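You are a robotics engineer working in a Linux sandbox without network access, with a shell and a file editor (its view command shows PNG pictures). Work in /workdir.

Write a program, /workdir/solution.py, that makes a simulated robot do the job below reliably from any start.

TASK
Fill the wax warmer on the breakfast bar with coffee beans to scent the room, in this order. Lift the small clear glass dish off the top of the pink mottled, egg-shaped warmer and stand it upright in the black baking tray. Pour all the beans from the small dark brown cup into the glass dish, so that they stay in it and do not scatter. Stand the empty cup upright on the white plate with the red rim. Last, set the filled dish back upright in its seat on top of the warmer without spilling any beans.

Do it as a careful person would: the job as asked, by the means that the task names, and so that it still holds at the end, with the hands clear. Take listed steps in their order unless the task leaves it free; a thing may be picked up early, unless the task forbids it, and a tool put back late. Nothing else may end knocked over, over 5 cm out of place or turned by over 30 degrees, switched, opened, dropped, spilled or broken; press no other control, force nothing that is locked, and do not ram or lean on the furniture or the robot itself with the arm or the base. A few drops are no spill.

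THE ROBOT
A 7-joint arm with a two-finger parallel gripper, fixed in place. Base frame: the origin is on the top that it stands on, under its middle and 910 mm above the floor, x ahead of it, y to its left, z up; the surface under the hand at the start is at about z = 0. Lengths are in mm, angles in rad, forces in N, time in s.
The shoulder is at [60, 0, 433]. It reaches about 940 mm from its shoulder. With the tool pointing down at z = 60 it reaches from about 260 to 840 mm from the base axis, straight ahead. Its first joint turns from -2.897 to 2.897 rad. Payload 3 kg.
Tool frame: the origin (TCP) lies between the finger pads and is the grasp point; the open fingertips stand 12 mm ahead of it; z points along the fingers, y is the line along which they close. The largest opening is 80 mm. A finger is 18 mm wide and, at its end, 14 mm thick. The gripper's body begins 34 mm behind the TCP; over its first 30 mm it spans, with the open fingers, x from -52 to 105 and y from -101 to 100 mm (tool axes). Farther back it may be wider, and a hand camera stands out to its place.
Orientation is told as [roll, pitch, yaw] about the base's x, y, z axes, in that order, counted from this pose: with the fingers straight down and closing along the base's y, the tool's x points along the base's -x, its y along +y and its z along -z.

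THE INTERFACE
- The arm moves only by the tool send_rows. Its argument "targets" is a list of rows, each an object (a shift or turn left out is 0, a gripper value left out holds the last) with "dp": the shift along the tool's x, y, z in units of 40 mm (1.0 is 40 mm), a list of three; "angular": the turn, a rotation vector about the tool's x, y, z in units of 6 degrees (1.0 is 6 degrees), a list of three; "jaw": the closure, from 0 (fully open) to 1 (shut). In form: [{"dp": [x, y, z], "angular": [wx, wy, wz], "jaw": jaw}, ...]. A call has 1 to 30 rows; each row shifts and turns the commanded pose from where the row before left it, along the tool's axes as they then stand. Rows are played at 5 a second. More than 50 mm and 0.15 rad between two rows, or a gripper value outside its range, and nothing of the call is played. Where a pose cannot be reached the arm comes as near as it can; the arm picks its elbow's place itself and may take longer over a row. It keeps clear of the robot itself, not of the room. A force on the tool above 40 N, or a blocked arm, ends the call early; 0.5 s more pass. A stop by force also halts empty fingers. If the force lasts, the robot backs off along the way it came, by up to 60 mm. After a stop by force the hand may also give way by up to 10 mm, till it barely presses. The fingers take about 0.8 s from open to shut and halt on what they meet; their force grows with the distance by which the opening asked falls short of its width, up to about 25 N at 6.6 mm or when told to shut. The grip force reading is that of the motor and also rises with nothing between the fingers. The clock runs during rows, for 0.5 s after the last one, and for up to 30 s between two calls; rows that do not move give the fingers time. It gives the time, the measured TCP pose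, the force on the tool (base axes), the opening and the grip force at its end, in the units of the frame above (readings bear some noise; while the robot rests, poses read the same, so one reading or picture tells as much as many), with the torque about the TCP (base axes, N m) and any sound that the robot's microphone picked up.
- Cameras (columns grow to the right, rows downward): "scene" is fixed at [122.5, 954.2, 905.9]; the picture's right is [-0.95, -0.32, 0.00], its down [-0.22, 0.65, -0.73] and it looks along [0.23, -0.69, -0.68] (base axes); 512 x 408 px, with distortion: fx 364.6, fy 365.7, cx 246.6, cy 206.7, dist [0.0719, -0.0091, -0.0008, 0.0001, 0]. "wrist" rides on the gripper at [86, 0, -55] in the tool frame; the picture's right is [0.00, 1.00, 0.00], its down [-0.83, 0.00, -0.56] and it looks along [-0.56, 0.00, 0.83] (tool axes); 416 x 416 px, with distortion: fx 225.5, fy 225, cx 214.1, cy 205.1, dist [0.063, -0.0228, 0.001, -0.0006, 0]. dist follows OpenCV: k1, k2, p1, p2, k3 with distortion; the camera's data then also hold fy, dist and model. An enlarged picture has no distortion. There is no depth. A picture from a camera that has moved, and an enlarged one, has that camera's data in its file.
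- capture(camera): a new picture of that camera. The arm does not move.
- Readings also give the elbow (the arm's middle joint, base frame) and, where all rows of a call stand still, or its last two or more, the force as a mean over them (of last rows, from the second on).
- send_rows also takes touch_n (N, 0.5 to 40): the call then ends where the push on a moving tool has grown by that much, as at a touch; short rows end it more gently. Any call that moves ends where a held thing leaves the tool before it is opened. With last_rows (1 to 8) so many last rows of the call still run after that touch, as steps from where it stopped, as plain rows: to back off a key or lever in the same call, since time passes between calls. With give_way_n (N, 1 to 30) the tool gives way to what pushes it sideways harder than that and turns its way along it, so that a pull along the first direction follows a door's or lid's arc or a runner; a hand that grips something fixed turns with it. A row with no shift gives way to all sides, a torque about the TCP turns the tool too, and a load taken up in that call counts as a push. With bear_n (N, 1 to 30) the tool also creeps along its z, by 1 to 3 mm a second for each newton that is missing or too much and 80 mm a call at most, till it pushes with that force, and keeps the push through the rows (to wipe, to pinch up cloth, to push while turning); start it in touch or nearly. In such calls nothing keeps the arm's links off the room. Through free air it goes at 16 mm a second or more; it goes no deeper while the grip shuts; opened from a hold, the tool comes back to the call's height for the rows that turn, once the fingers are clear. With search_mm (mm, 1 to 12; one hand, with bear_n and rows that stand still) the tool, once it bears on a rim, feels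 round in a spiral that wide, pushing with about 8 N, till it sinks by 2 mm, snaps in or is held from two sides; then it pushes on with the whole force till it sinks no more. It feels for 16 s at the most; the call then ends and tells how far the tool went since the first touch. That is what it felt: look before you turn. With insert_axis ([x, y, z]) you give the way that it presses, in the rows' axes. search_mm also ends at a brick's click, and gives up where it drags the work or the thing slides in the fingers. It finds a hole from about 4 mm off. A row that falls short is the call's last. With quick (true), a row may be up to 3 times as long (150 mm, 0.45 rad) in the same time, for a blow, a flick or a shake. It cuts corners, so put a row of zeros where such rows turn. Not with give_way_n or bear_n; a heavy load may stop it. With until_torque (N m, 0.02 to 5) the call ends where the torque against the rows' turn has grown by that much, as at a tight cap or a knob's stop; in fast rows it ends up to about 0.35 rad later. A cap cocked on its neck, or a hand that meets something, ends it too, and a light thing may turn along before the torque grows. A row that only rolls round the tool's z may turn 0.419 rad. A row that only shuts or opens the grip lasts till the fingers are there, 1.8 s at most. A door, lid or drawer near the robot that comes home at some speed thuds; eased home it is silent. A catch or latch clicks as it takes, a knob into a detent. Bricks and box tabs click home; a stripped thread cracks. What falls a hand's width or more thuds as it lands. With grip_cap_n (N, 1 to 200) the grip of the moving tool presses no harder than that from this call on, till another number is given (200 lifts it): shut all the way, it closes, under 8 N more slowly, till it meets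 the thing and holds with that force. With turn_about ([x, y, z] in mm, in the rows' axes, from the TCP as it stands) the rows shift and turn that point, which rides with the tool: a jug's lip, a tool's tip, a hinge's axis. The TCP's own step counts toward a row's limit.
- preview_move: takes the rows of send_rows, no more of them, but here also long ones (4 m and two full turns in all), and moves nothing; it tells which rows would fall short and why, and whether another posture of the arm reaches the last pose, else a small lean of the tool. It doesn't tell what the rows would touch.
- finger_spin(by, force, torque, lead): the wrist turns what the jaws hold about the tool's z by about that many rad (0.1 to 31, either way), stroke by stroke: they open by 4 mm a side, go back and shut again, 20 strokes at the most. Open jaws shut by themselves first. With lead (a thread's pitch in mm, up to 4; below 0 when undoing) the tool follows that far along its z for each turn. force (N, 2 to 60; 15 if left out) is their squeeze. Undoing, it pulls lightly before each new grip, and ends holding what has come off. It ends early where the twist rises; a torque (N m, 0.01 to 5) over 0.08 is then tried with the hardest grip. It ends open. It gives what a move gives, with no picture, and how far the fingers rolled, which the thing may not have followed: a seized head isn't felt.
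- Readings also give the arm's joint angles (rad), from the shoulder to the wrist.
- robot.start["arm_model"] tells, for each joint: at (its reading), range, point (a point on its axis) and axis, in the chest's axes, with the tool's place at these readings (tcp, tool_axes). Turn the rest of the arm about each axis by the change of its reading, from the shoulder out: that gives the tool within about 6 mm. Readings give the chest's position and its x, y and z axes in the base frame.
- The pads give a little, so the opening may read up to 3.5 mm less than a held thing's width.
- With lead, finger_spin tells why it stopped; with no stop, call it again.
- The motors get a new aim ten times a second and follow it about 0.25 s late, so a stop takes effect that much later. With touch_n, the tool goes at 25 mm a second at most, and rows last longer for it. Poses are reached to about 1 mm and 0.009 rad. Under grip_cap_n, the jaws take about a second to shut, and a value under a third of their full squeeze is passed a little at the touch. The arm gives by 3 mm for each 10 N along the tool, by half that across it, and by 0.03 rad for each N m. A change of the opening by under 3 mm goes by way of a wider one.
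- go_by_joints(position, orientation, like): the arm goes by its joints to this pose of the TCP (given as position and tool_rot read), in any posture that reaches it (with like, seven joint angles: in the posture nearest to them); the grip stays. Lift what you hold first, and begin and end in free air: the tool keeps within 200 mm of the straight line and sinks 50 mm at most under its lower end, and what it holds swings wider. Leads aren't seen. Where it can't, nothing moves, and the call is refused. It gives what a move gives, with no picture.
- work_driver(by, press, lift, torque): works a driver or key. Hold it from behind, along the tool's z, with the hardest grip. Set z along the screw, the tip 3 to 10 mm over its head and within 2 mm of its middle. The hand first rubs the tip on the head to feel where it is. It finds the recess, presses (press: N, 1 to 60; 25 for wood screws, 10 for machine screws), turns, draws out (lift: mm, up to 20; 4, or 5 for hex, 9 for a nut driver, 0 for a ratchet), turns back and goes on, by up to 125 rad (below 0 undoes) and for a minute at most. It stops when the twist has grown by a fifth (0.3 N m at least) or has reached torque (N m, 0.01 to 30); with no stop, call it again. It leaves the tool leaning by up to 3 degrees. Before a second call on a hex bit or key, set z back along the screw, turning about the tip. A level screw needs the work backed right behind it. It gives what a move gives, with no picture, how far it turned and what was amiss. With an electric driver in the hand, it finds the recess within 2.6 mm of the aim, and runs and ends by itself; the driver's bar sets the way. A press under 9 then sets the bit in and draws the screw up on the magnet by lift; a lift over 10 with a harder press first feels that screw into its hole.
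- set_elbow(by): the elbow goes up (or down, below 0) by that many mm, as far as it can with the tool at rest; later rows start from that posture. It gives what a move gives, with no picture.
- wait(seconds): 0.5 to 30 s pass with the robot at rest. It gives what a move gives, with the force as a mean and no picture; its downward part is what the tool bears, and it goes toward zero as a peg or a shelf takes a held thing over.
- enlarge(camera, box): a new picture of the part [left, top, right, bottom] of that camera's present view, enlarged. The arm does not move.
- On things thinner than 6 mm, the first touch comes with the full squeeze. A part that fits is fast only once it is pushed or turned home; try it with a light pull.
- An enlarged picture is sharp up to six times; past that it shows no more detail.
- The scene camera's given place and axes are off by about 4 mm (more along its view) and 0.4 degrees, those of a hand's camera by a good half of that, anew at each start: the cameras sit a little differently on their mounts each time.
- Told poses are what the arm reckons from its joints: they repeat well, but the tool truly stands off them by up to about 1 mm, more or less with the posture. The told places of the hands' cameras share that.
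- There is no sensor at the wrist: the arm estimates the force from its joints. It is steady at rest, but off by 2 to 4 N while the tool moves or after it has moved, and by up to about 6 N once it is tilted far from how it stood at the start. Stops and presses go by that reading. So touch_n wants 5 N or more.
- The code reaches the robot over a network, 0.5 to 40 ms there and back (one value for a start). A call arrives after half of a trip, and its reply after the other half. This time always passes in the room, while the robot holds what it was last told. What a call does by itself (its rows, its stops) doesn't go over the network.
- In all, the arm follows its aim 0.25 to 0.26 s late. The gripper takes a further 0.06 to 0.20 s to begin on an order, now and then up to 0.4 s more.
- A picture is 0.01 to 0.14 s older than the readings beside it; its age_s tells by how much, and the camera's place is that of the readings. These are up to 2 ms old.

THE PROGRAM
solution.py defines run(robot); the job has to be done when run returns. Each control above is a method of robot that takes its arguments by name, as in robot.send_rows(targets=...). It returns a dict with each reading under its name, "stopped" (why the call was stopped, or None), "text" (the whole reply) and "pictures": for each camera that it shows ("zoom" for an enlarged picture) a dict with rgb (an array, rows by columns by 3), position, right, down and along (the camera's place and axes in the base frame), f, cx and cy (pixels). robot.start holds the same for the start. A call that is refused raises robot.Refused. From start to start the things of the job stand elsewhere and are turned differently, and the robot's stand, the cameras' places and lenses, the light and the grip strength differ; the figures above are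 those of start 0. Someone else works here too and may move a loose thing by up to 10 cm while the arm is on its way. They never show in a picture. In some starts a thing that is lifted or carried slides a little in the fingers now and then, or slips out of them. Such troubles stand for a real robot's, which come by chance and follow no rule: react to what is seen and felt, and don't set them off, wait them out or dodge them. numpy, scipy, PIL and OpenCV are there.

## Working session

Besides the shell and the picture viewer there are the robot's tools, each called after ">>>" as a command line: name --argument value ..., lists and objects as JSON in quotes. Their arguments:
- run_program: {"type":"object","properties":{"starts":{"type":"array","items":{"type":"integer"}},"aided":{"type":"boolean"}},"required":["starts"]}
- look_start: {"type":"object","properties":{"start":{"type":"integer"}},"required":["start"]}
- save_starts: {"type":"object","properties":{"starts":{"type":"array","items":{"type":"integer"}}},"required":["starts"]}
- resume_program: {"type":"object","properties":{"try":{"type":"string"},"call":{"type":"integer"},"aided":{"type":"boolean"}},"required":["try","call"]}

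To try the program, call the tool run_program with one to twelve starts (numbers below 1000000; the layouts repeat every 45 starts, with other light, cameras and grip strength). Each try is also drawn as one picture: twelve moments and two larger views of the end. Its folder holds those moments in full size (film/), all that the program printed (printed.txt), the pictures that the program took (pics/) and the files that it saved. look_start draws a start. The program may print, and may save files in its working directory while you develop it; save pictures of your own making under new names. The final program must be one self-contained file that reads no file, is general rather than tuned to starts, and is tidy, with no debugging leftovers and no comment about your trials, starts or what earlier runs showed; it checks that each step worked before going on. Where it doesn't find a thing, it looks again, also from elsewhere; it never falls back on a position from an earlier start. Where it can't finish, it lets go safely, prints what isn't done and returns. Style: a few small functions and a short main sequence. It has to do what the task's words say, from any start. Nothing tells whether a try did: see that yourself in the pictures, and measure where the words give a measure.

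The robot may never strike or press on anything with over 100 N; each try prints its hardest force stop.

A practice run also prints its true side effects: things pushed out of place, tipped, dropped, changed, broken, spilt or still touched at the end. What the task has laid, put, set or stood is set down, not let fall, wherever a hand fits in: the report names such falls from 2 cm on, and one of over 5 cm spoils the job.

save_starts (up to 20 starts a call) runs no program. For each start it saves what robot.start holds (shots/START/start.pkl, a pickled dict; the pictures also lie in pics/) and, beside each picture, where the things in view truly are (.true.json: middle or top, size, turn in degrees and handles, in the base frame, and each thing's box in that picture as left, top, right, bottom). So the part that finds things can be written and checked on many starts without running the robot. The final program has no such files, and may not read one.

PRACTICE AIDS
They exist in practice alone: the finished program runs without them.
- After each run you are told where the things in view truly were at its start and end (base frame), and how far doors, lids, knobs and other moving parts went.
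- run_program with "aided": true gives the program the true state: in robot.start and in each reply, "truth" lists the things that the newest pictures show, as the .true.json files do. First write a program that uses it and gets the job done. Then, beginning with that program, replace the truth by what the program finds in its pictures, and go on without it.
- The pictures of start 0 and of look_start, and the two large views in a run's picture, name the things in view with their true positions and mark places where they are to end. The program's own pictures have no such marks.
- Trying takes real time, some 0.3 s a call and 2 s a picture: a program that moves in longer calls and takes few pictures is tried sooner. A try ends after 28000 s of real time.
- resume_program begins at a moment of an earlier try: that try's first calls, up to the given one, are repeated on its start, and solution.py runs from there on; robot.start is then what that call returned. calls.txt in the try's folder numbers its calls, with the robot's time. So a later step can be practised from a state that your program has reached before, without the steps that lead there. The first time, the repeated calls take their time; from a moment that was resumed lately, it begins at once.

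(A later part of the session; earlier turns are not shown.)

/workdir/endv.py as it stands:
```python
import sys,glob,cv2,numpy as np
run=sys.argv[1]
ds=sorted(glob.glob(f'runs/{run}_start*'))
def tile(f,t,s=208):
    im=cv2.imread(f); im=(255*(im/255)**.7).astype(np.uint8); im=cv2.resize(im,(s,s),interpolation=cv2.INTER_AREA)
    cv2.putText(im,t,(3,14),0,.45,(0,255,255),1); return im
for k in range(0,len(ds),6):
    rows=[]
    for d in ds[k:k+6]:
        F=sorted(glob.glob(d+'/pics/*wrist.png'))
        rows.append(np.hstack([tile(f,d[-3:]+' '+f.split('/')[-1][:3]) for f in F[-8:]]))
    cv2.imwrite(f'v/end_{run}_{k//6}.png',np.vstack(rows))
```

View /workdir/v/end_026_0.png

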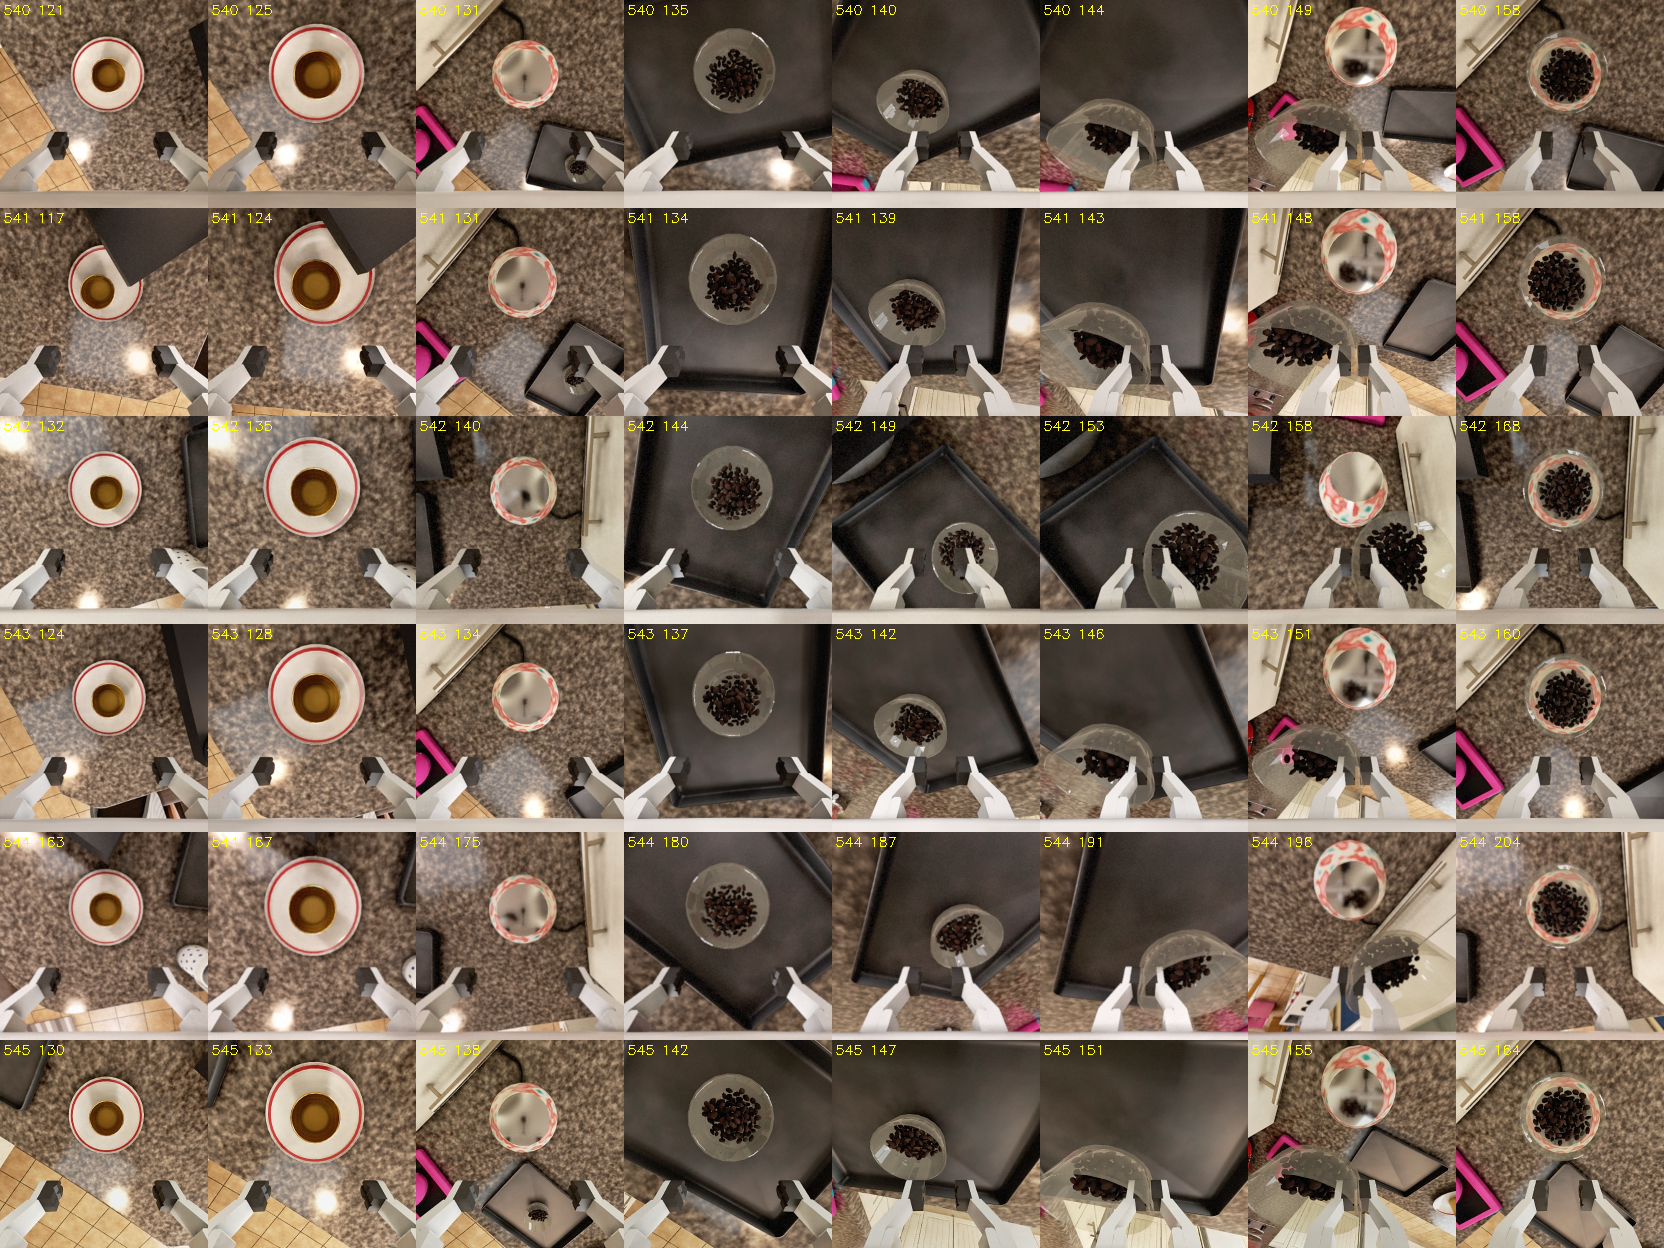

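View /workdir/v/end_026_1.png

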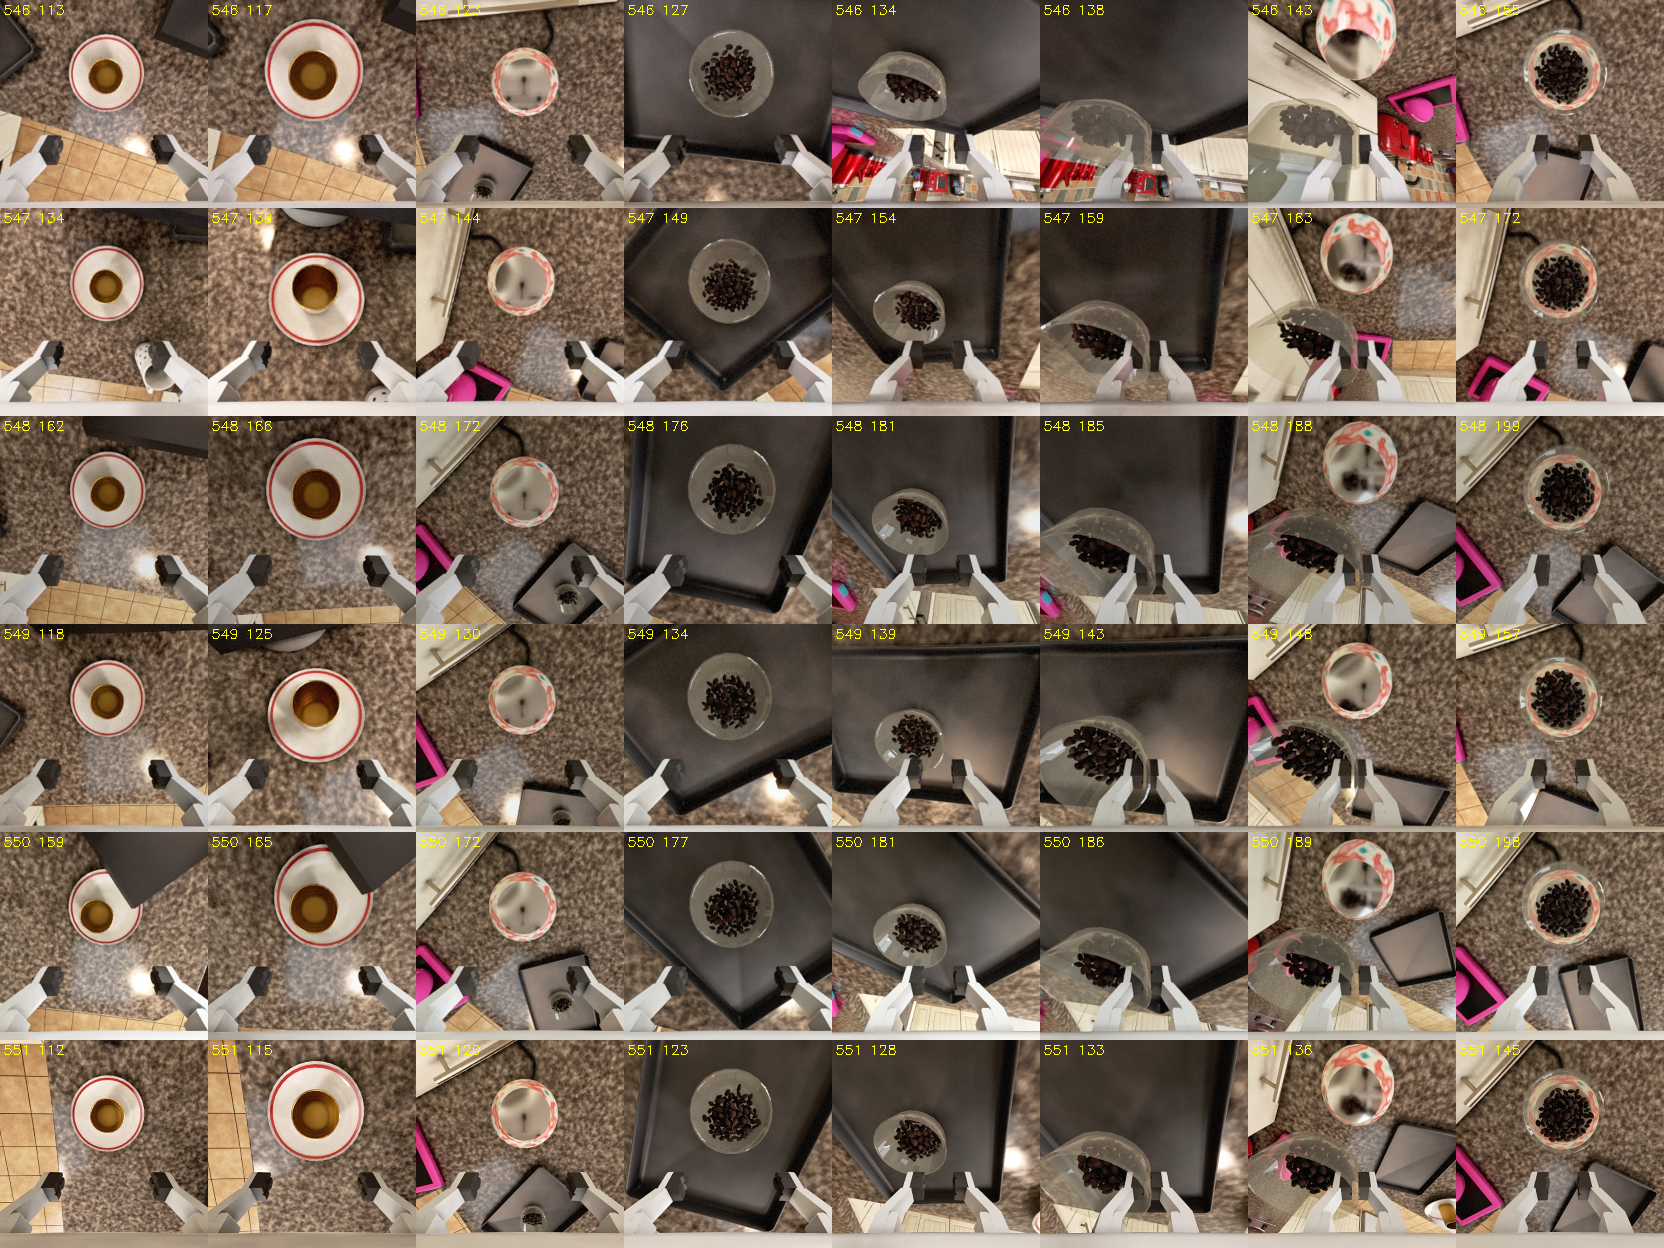

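View /workdir/v/off_026.png

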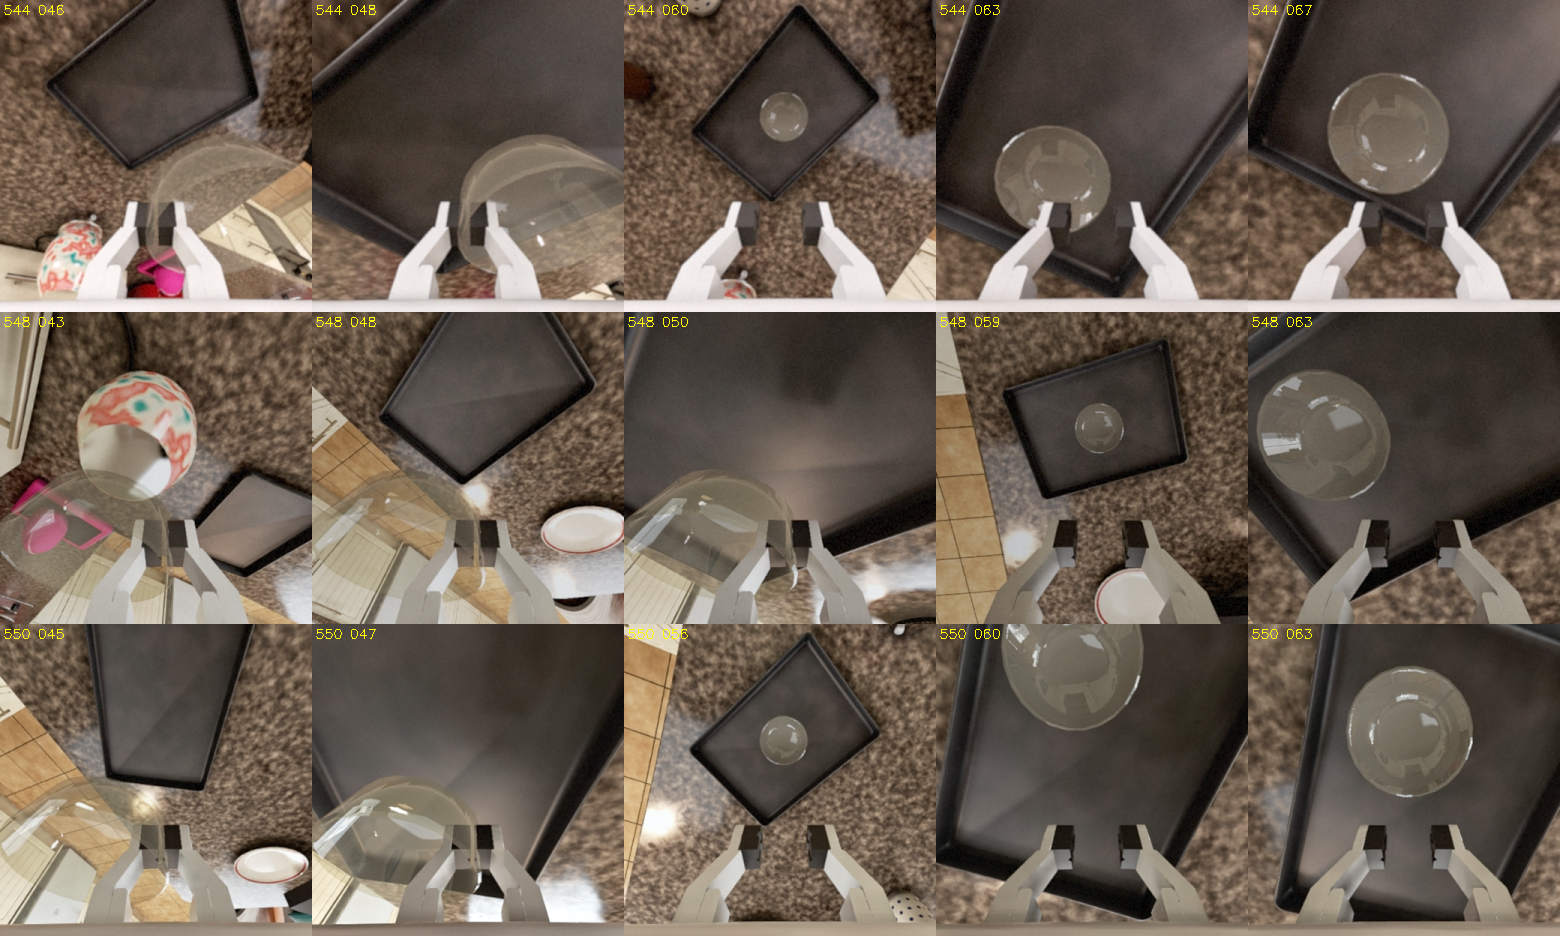

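>>> run_program --starts '[552,553,554,555,556,557,558,559,560,561,562,563]'

```text
start 552: the program ran to its end; ended at 276 s after 153 calls; force stops 0; side effects: none; picture: runs/027_start552/film.png
truly, at the start (base frame, mm): wax dish middle [820.0, 260.0, 185.0], turned -90.0 degrees; baking tray middle [528.0, 433.0, 13.0], turned -135.0 degrees; coffee bean cup middle [480.0, 2.0, 38.0], turned 114.0 degrees; side plate middle [134.0, 370.0, 12.0], turned -43.0 degrees
truly, at the end (base frame, mm): wax dish middle [822.0, 260.0, 185.0], turned -33.0 degrees; baking tray middle [528.0, 433.0, 13.0], turned -135.0 degrees; coffee bean cup middle [137.0, 367.0, 47.0], turned -161.0 degrees; side plate middle [134.0, 370.0, 12.0], turned -43.0 degrees
truly, parts that move: wax warmer button slides from 0 (shut) to 3 (open) mm: -0 at the start, -0 to -0 on the way, -0 at the end; odds and ends drawer slides from 0 (shut) to 220 (open) mm: 0 at the start, 0 to 0 on the way, 0 at the end
Trouble: the cup slipped out of the fingers.
Done: the filled dish sits on the warmer and the empty cup stands on the plate.

start 553: the program ran to its end; ended at 217 s after 132 calls; force stops 0; side effects: none; picture: runs/027_start553/film.png
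truly, at the start (base frame, mm): wax dish middle [820.0, 260.0, 185.0], turned -90.0 degrees; baking tray middle [484.0, 295.0, 13.0], turned 64.0 degrees; coffee bean cup middle [528.0, 4.0, 38.0], turned 59.0 degrees; side plate middle [139.0, 424.0, 12.0], turned -5.0 degrees
truly, at the end (base frame, mm): wax dish middle [820.0, 260.0, 185.0], turned -79.0 degrees; baking tray middle [484.0, 295.0, 13.0], turned 64.0 degrees; coffee bean cup middle [139.0, 422.0, 47.0], turned 149.0 degrees; side plate middle [139.0, 424.0, 12.0], turned -5.0 degrees
truly, parts that move: wax warmer button slides from 0 (shut) to 3 (open) mm: -0 at the start, -0 to -0 on the way, -0 at the end; odds and ends drawer slides from 0 (shut) to 220 (open) mm: 0 at the start, 0 to 0 on the way, 0 at the end
Done: the filled dish sits on the warmer and the empty cup stands on the plate.

start 554: the program ran to its end; ended at 205 s after 124 calls; force stops 0; side effects: none; picture: runs/027_start554/film.png
truly, at the start (base frame, mm): wax dish middle [820.0, 260.0, 185.0], turned -90.0 degrees; baking tray middle [522.0, 283.0, 13.0], turned -168.0 degrees; coffee bean cup middle [571.0, 27.0, 38.0], turned 104.0 degrees; side plate middle [204.0, 443.0, 12.0], turned -13.0 degrees
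truly, at the end (base frame, mm): wax dish middle [821.0, 260.0, 185.0], turned -68.0 degrees; baking tray middle [522.0, 283.0, 13.0], turned -168.0 degrees; coffee bean cup middle [203.0, 441.0, 47.0], turned -174.0 degrees; side plate middle [204.0, 443.0, 12.0], turned -13.0 degrees
truly, parts that move: wax warmer button slides from 0 (shut) to 3 (open) mm: -0 at the start, -0 to -0 on the way, -0 at the end; odds and ends drawer slides from 0 (shut) to 220 (open) mm: 0 at the start, 0 to 0 on the way, 0 at the end
Done: the filled dish sits on the warmer and the empty cup stands on the plate.

start 555: the program ran to its end; ended at 302 s after 176 calls; force stops 0; side effects: none; picture: runs/027_start555/film.png
truly, at the start (base frame, mm): wax dish middle [749.0, 552.0, 185.0], turned -45.0 degrees; baking tray middle [493.0, 345.0, 13.0], turned 54.0 degrees; coffee bean cup middle [897.0, 210.0, 38.0], turned -172.0 degrees; side plate middle [257.0, 139.0, 12.0], turned 103.0 degrees
truly, at the end (base frame, mm): wax dish middle [750.0, 552.0, 185.0], turned -95.0 degrees; baking tray middle [493.0, 345.0, 13.0], turned 54.0 degrees; coffee bean cup middle [259.0, 140.0, 47.0], turned 14.0 degrees; side plate middle [257.0, 139.0, 12.0], turned 103.0 degrees
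truly, parts that move: wax warmer button slides from 0 (shut) to 3 (open) mm: -0 at the start, -0 to -0 on the way, -0 at the end; odds and ends drawer slides from 0 (shut) to 220 (open) mm: 0 at the start, 0 to 0 on the way, 0 at the end; glazed cupboard door turns from 0 (shut) to 100 (open) degrees: 0 at the start, 0 to 0 on the way, 0 at the end
Trouble: the dish does not stand in the middle of the tray.
Done: the filled dish sits on the warmer and the empty cup stands on the plate.

start 556: the program ran to its end; ended at 303 s after 177 calls; force stops 0; side effects: none; picture: runs/027_start556/film.png
truly, at the start (base frame, mm): wax dish middle [679.0, 410.0, 185.0], turned -45.0 degrees; baking tray middle [418.0, 331.0, 13.0], turned 46.0 degrees; coffee bean cup middle [650.0, 144.0, 38.0], turned 111.0 degrees; side plate middle [320.0, -85.0, 12.0], turned 69.0 degrees
truly, at the end (base frame, mm): wax dish middle [679.0, 407.0, 185.0], turned 127.0 degrees; baking tray middle [418.0, 331.0, 13.0], turned 46.0 degrees; coffee bean cup middle [323.0, -83.0, 47.0], turned -103.0 degrees; side plate middle [320.0, -85.0, 12.0], turned 69.0 degrees
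truly, parts that move: wax warmer button slides from 0 (shut) to 3 (open) mm: -0 at the start, -0 to -0 on the way, -0 at the end; odds and ends drawer slides from 0 (shut) to 220 (open) mm: 0 at the start, 0 to 0 on the way, 0 at the end
Trouble: the dish does not stand in the middle of the tray.
Done: the filled dish sits on the warmer and the empty cup stands on the plate.

start 557: the program ran to its end; ended at 291 s after 159 calls; force stops 0; side effects: none; picture: runs/027_start557/film.png
truly, at the start (base frame, mm): wax dish middle [190.0, 670.0, 185.0], turned 0.0 degrees; baking tray middle [166.0, 380.0, 13.0], turned -4.0 degrees; coffee bean cup middle [566.0, 534.0, 38.0], turned -99.0 degrees; side plate middle [299.0, -94.0, 12.0], turned 29.0 degrees
truly, at the end (base frame, mm): wax dish middle [189.0, 669.0, 185.0], turned -172.0 degrees; baking tray middle [166.0, 380.0, 13.0], turned -4.0 degrees; coffee bean cup middle [301.0, -97.0, 47.0], turned -106.0 degrees; side plate middle [299.0, -94.0, 12.0], turned 29.0 degrees
truly, parts that move: wax warmer button slides from 0 (shut) to 3 (open) mm: -0 at the start, -0 to -0 on the way, -0 at the end; odds and ends drawer slides from 0 (shut) to 220 (open) mm: 0 at the start, 0 to 0 on the way, 0 at the end
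Trouble: the cup slipped out of the fingers.
Done: the filled dish sits on the warmer and the empty cup stands on the plate.

start 558: the program ran to its end; ended at 297 s after 174 calls; force stops 0; side effects: none; picture: runs/027_start558/film.png
truly, at the start (base frame, mm): wax dish middle [643.0, 446.0, 185.0], turned -45.0 degrees; baking tray middle [354.0, 261.0, 13.0], turned 120.0 degrees; coffee bean cup middle [562.0, -39.0, 38.0], turned 150.0 degrees; side plate middle [231.0, -242.0, 12.0], turned -6.0 degrees
truly, at the end (base frame, mm): wax dish middle [643.0, 445.0, 185.0], turned -129.0 degrees; baking tray middle [354.0, 261.0, 13.0], turned 120.0 degrees; coffee bean cup middle [233.0, -242.0, 47.0], turned -21.0 degrees; side plate middle [231.0, -242.0, 12.0], turned -6.0 degrees
truly, parts that move: wax warmer button slides from 0 (shut) to 3 (open) mm: -0 at the start, -0 to -0 on the way, -0 at the end; odds and ends drawer slides from 0 (shut) to 220 (open) mm: 0 at the start, 0 to 0 on the way, 0 at the end
Trouble: the dish does not stand in the middle of the tray.
Done: the filled dish sits on the warmer and the empty cup stands on the plate.

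start 559: the program ran to its end; ended at 247 s after 135 calls; force stops 0; side effects: none; picture: runs/027_start559/film.png
truly, at the start (base frame, mm): wax dish middle [210.0, -870.0, 185.0], turned 180.0 degrees; baking tray middle [115.0, -491.0, 13.0], turned -179.0 degrees; coffee bean cup middle [14.0, -748.0, 38.0], turned 46.0 degrees; side plate middle [265.0, -127.0, 12.0], turned -16.0 degrees
truly, at the end (base frame, mm): wax dish middle [211.0, -870.0, 185.0], turned 115.0 degrees; baking tray middle [115.0, -491.0, 13.0], turned -179.0 degrees; coffee bean cup middle [267.0, -129.0, 47.0], turned -119.0 degrees; side plate middle [265.0, -127.0, 12.0], turned -16.0 degrees
truly, parts that move: odds and ends drawer slides from 0 (shut) to 220 (open) mm: 0 at the start, 0 to 0 on the way, 0 at the end; wax warmer button slides from 0 (shut) to 3 (open) mm: -0 at the start, -0 to -0 on the way, -0 at the end; glazed cupboard door turns from 0 (shut) to 100 (open) degrees: 0 at the start, 0 to 0 on the way, 0 at the end
Done: the filled dish sits on the warmer and the empty cup stands on the plate.

start 560: the program ran to its end; ended at 254 s after 142 calls; force stops 0; side effects: none; picture: runs/027_start560/film.png
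truly, at the start (base frame, mm): wax dish middle [770.0, -190.0, 185.0], turned -90.0 degrees; baking tray middle [501.0, -217.0, 13.0], turned -30.0 degrees; coffee bean cup middle [540.0, -559.0, 38.0], turned 89.0 degrees; side plate middle [120.0, -291.0, 12.0], turned 12.0 degrees
truly, at the end (base frame, mm): wax dish middle [768.0, -192.0, 185.0], turned -40.0 degrees; baking tray middle [501.0, -217.0, 13.0], turned -30.0 degrees; coffee bean cup middle [120.0, -291.0, 47.0], turned 86.0 degrees; side plate middle [120.0, -291.0, 12.0], turned 12.0 degrees
truly, parts that move: odds and ends drawer slides from 0 (shut) to 220 (open) mm: 0 at the start, 0 to 0 on the way, 0 at the end; wax warmer button slides from 0 (shut) to 3 (open) mm: -0 at the start, -0 to -0 on the way, -0 at the end; glazed cupboard door turns from 0 (shut) to 100 (open) degrees: 0 at the start, 0 to 0 on the way, 0 at the end
Trouble: the cup slipped out of the fingers.
Done: the filled dish sits on the warmer and the empty cup stands on the plate.

start 561: the program ran to its end; ended at 277 s after 151 calls; force stops 0; side effects: none; picture: runs/027_start561/film.png
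truly, at the start (base frame, mm): wax dish middle [834.0, -467.0, 185.0], turned -135.0 degrees; baking tray middle [648.0, -237.0, 13.0], turned -13.0 degrees; coffee bean cup middle [388.0, -471.0, 38.0], turned -179.0 degrees; side plate middle [302.0, 67.0, 12.0], turned 97.0 degrees
truly, at the end (base frame, mm): wax dish middle [837.0, -466.0, 185.0], turned 176.0 degrees; baking tray middle [648.0, -237.0, 13.0], turned -13.0 degrees; coffee bean cup middle [309.0, 67.0, 47.0], turned -20.0 degrees; side plate middle [302.0, 67.0, 12.0], turned 97.0 degrees; spotted mug middle [221.0, -274.0, 46.0], turned -135.0 degrees
truly, parts that move: odds and ends drawer slides from 0 (shut) to 220 (open) mm: 0 at the start, 0 to 0 on the way, 0 at the end; wax warmer button slides from 0 (shut) to 3 (open) mm: -0 at the start, -0 to -0 on the way, -0 at the end
Done: the filled dish sits on the warmer and the empty cup stands on the plate.

start 562: the program ran to its end; ended at 257 s after 140 calls; force stops 0; side effects: none; picture: runs/027_start562/film.png
truly, at the start (base frame, mm): wax dish middle [679.0, 410.0, 185.0], turned -45.0 degrees; baking tray middle [332.0, 157.0, 13.0], turned -49.0 degrees; coffee bean cup middle [726.0, -76.0, 38.0], turned -24.0 degrees; side plate middle [142.0, -192.0, 12.0], turned -30.0 degrees
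truly, at the end (base frame, mm): wax dish middle [678.0, 410.0, 185.0], turned -60.0 degrees; baking tray middle [332.0, 157.0, 13.0], turned -49.0 degrees; coffee bean cup middle [144.0, -199.0, 47.0], turned 52.0 degrees; side plate middle [142.0, -192.0, 12.0], turned -30.0 degrees
truly, parts that move: wax warmer button slides from 0 (shut) to 3 (open) mm: -0 at the start, -0 to -0 on the way, -0 at the end; odds and ends drawer slides from 0 (shut) to 220 (open) mm: 0 at the start, 0 to 0 on the way, 0 at the end
Done: the filled dish sits on the warmer and the empty cup stands on the plate.

start 563: the program ran to its end; ended at 238 s after 133 calls; force stops 0; side effects: none; picture: runs/027_start563/film.png
truly, at the start (base frame, mm): wax dish middle [679.0, 410.0, 185.0], turned -45.0 degrees; baking tray middle [310.0, 178.0, 13.0], turned -10.0 degrees; coffee bean cup middle [659.0, 70.0, 38.0], turned 159.0 degrees; side plate middle [288.0, -258.0, 12.0], turned -36.0 degrees
truly, at the end (base frame, mm): wax dish middle [676.0, 410.0, 185.0], turned -32.0 degrees; baking tray middle [310.0, 178.0, 13.0], turned -10.0 degrees; coffee bean cup middle [288.0, -262.0, 47.0], turned 172.0 degrees; side plate middle [288.0, -258.0, 12.0], turned -36.0 degrees
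truly, parts that move: wax warmer button slides from 0 (shut) to 3 (open) mm: -0 at the start, -0 to -0 on the way, -0 at the end; odds and ends drawer slides from 0 (shut) to 220 (open) mm: 0 at the start, 0 to 0 on the way, 0 at the end
Done: the filled dish sits on the warmer and the empty cup stands on the plate.
```

```bash
cd /workdir && python3 endv.py 027
python3 - <<'E'
import glob,cv2,numpy as np
rows=[]
for s in (552,557,560):
    F=sorted(glob.glob(f'/workdir/runs/027_start{s}/pics/*wrist.png'))
    print(s,len(F))
    r=[]
    for f in F[-20:-8]:
        im=cv2.imread(f); im=(255*(im/255)**.7).astype(np.uint8); im=cv2.resize(im,(250,250),interpolation=cv2.INTER_AREA)
        cv2.putText(im,f'{s} '+f.split('/')[-1][:3],(3,14),0,.45,(0,255,255),1); r.append(im)
    rows+= [np.hstack(r[:6]),np.hstack(r[6:])]
cv2.imwrite('/workdir/v/slip_027.png',np.vstack(rows))
E
```

```text
552 35
557 34
560 34
```

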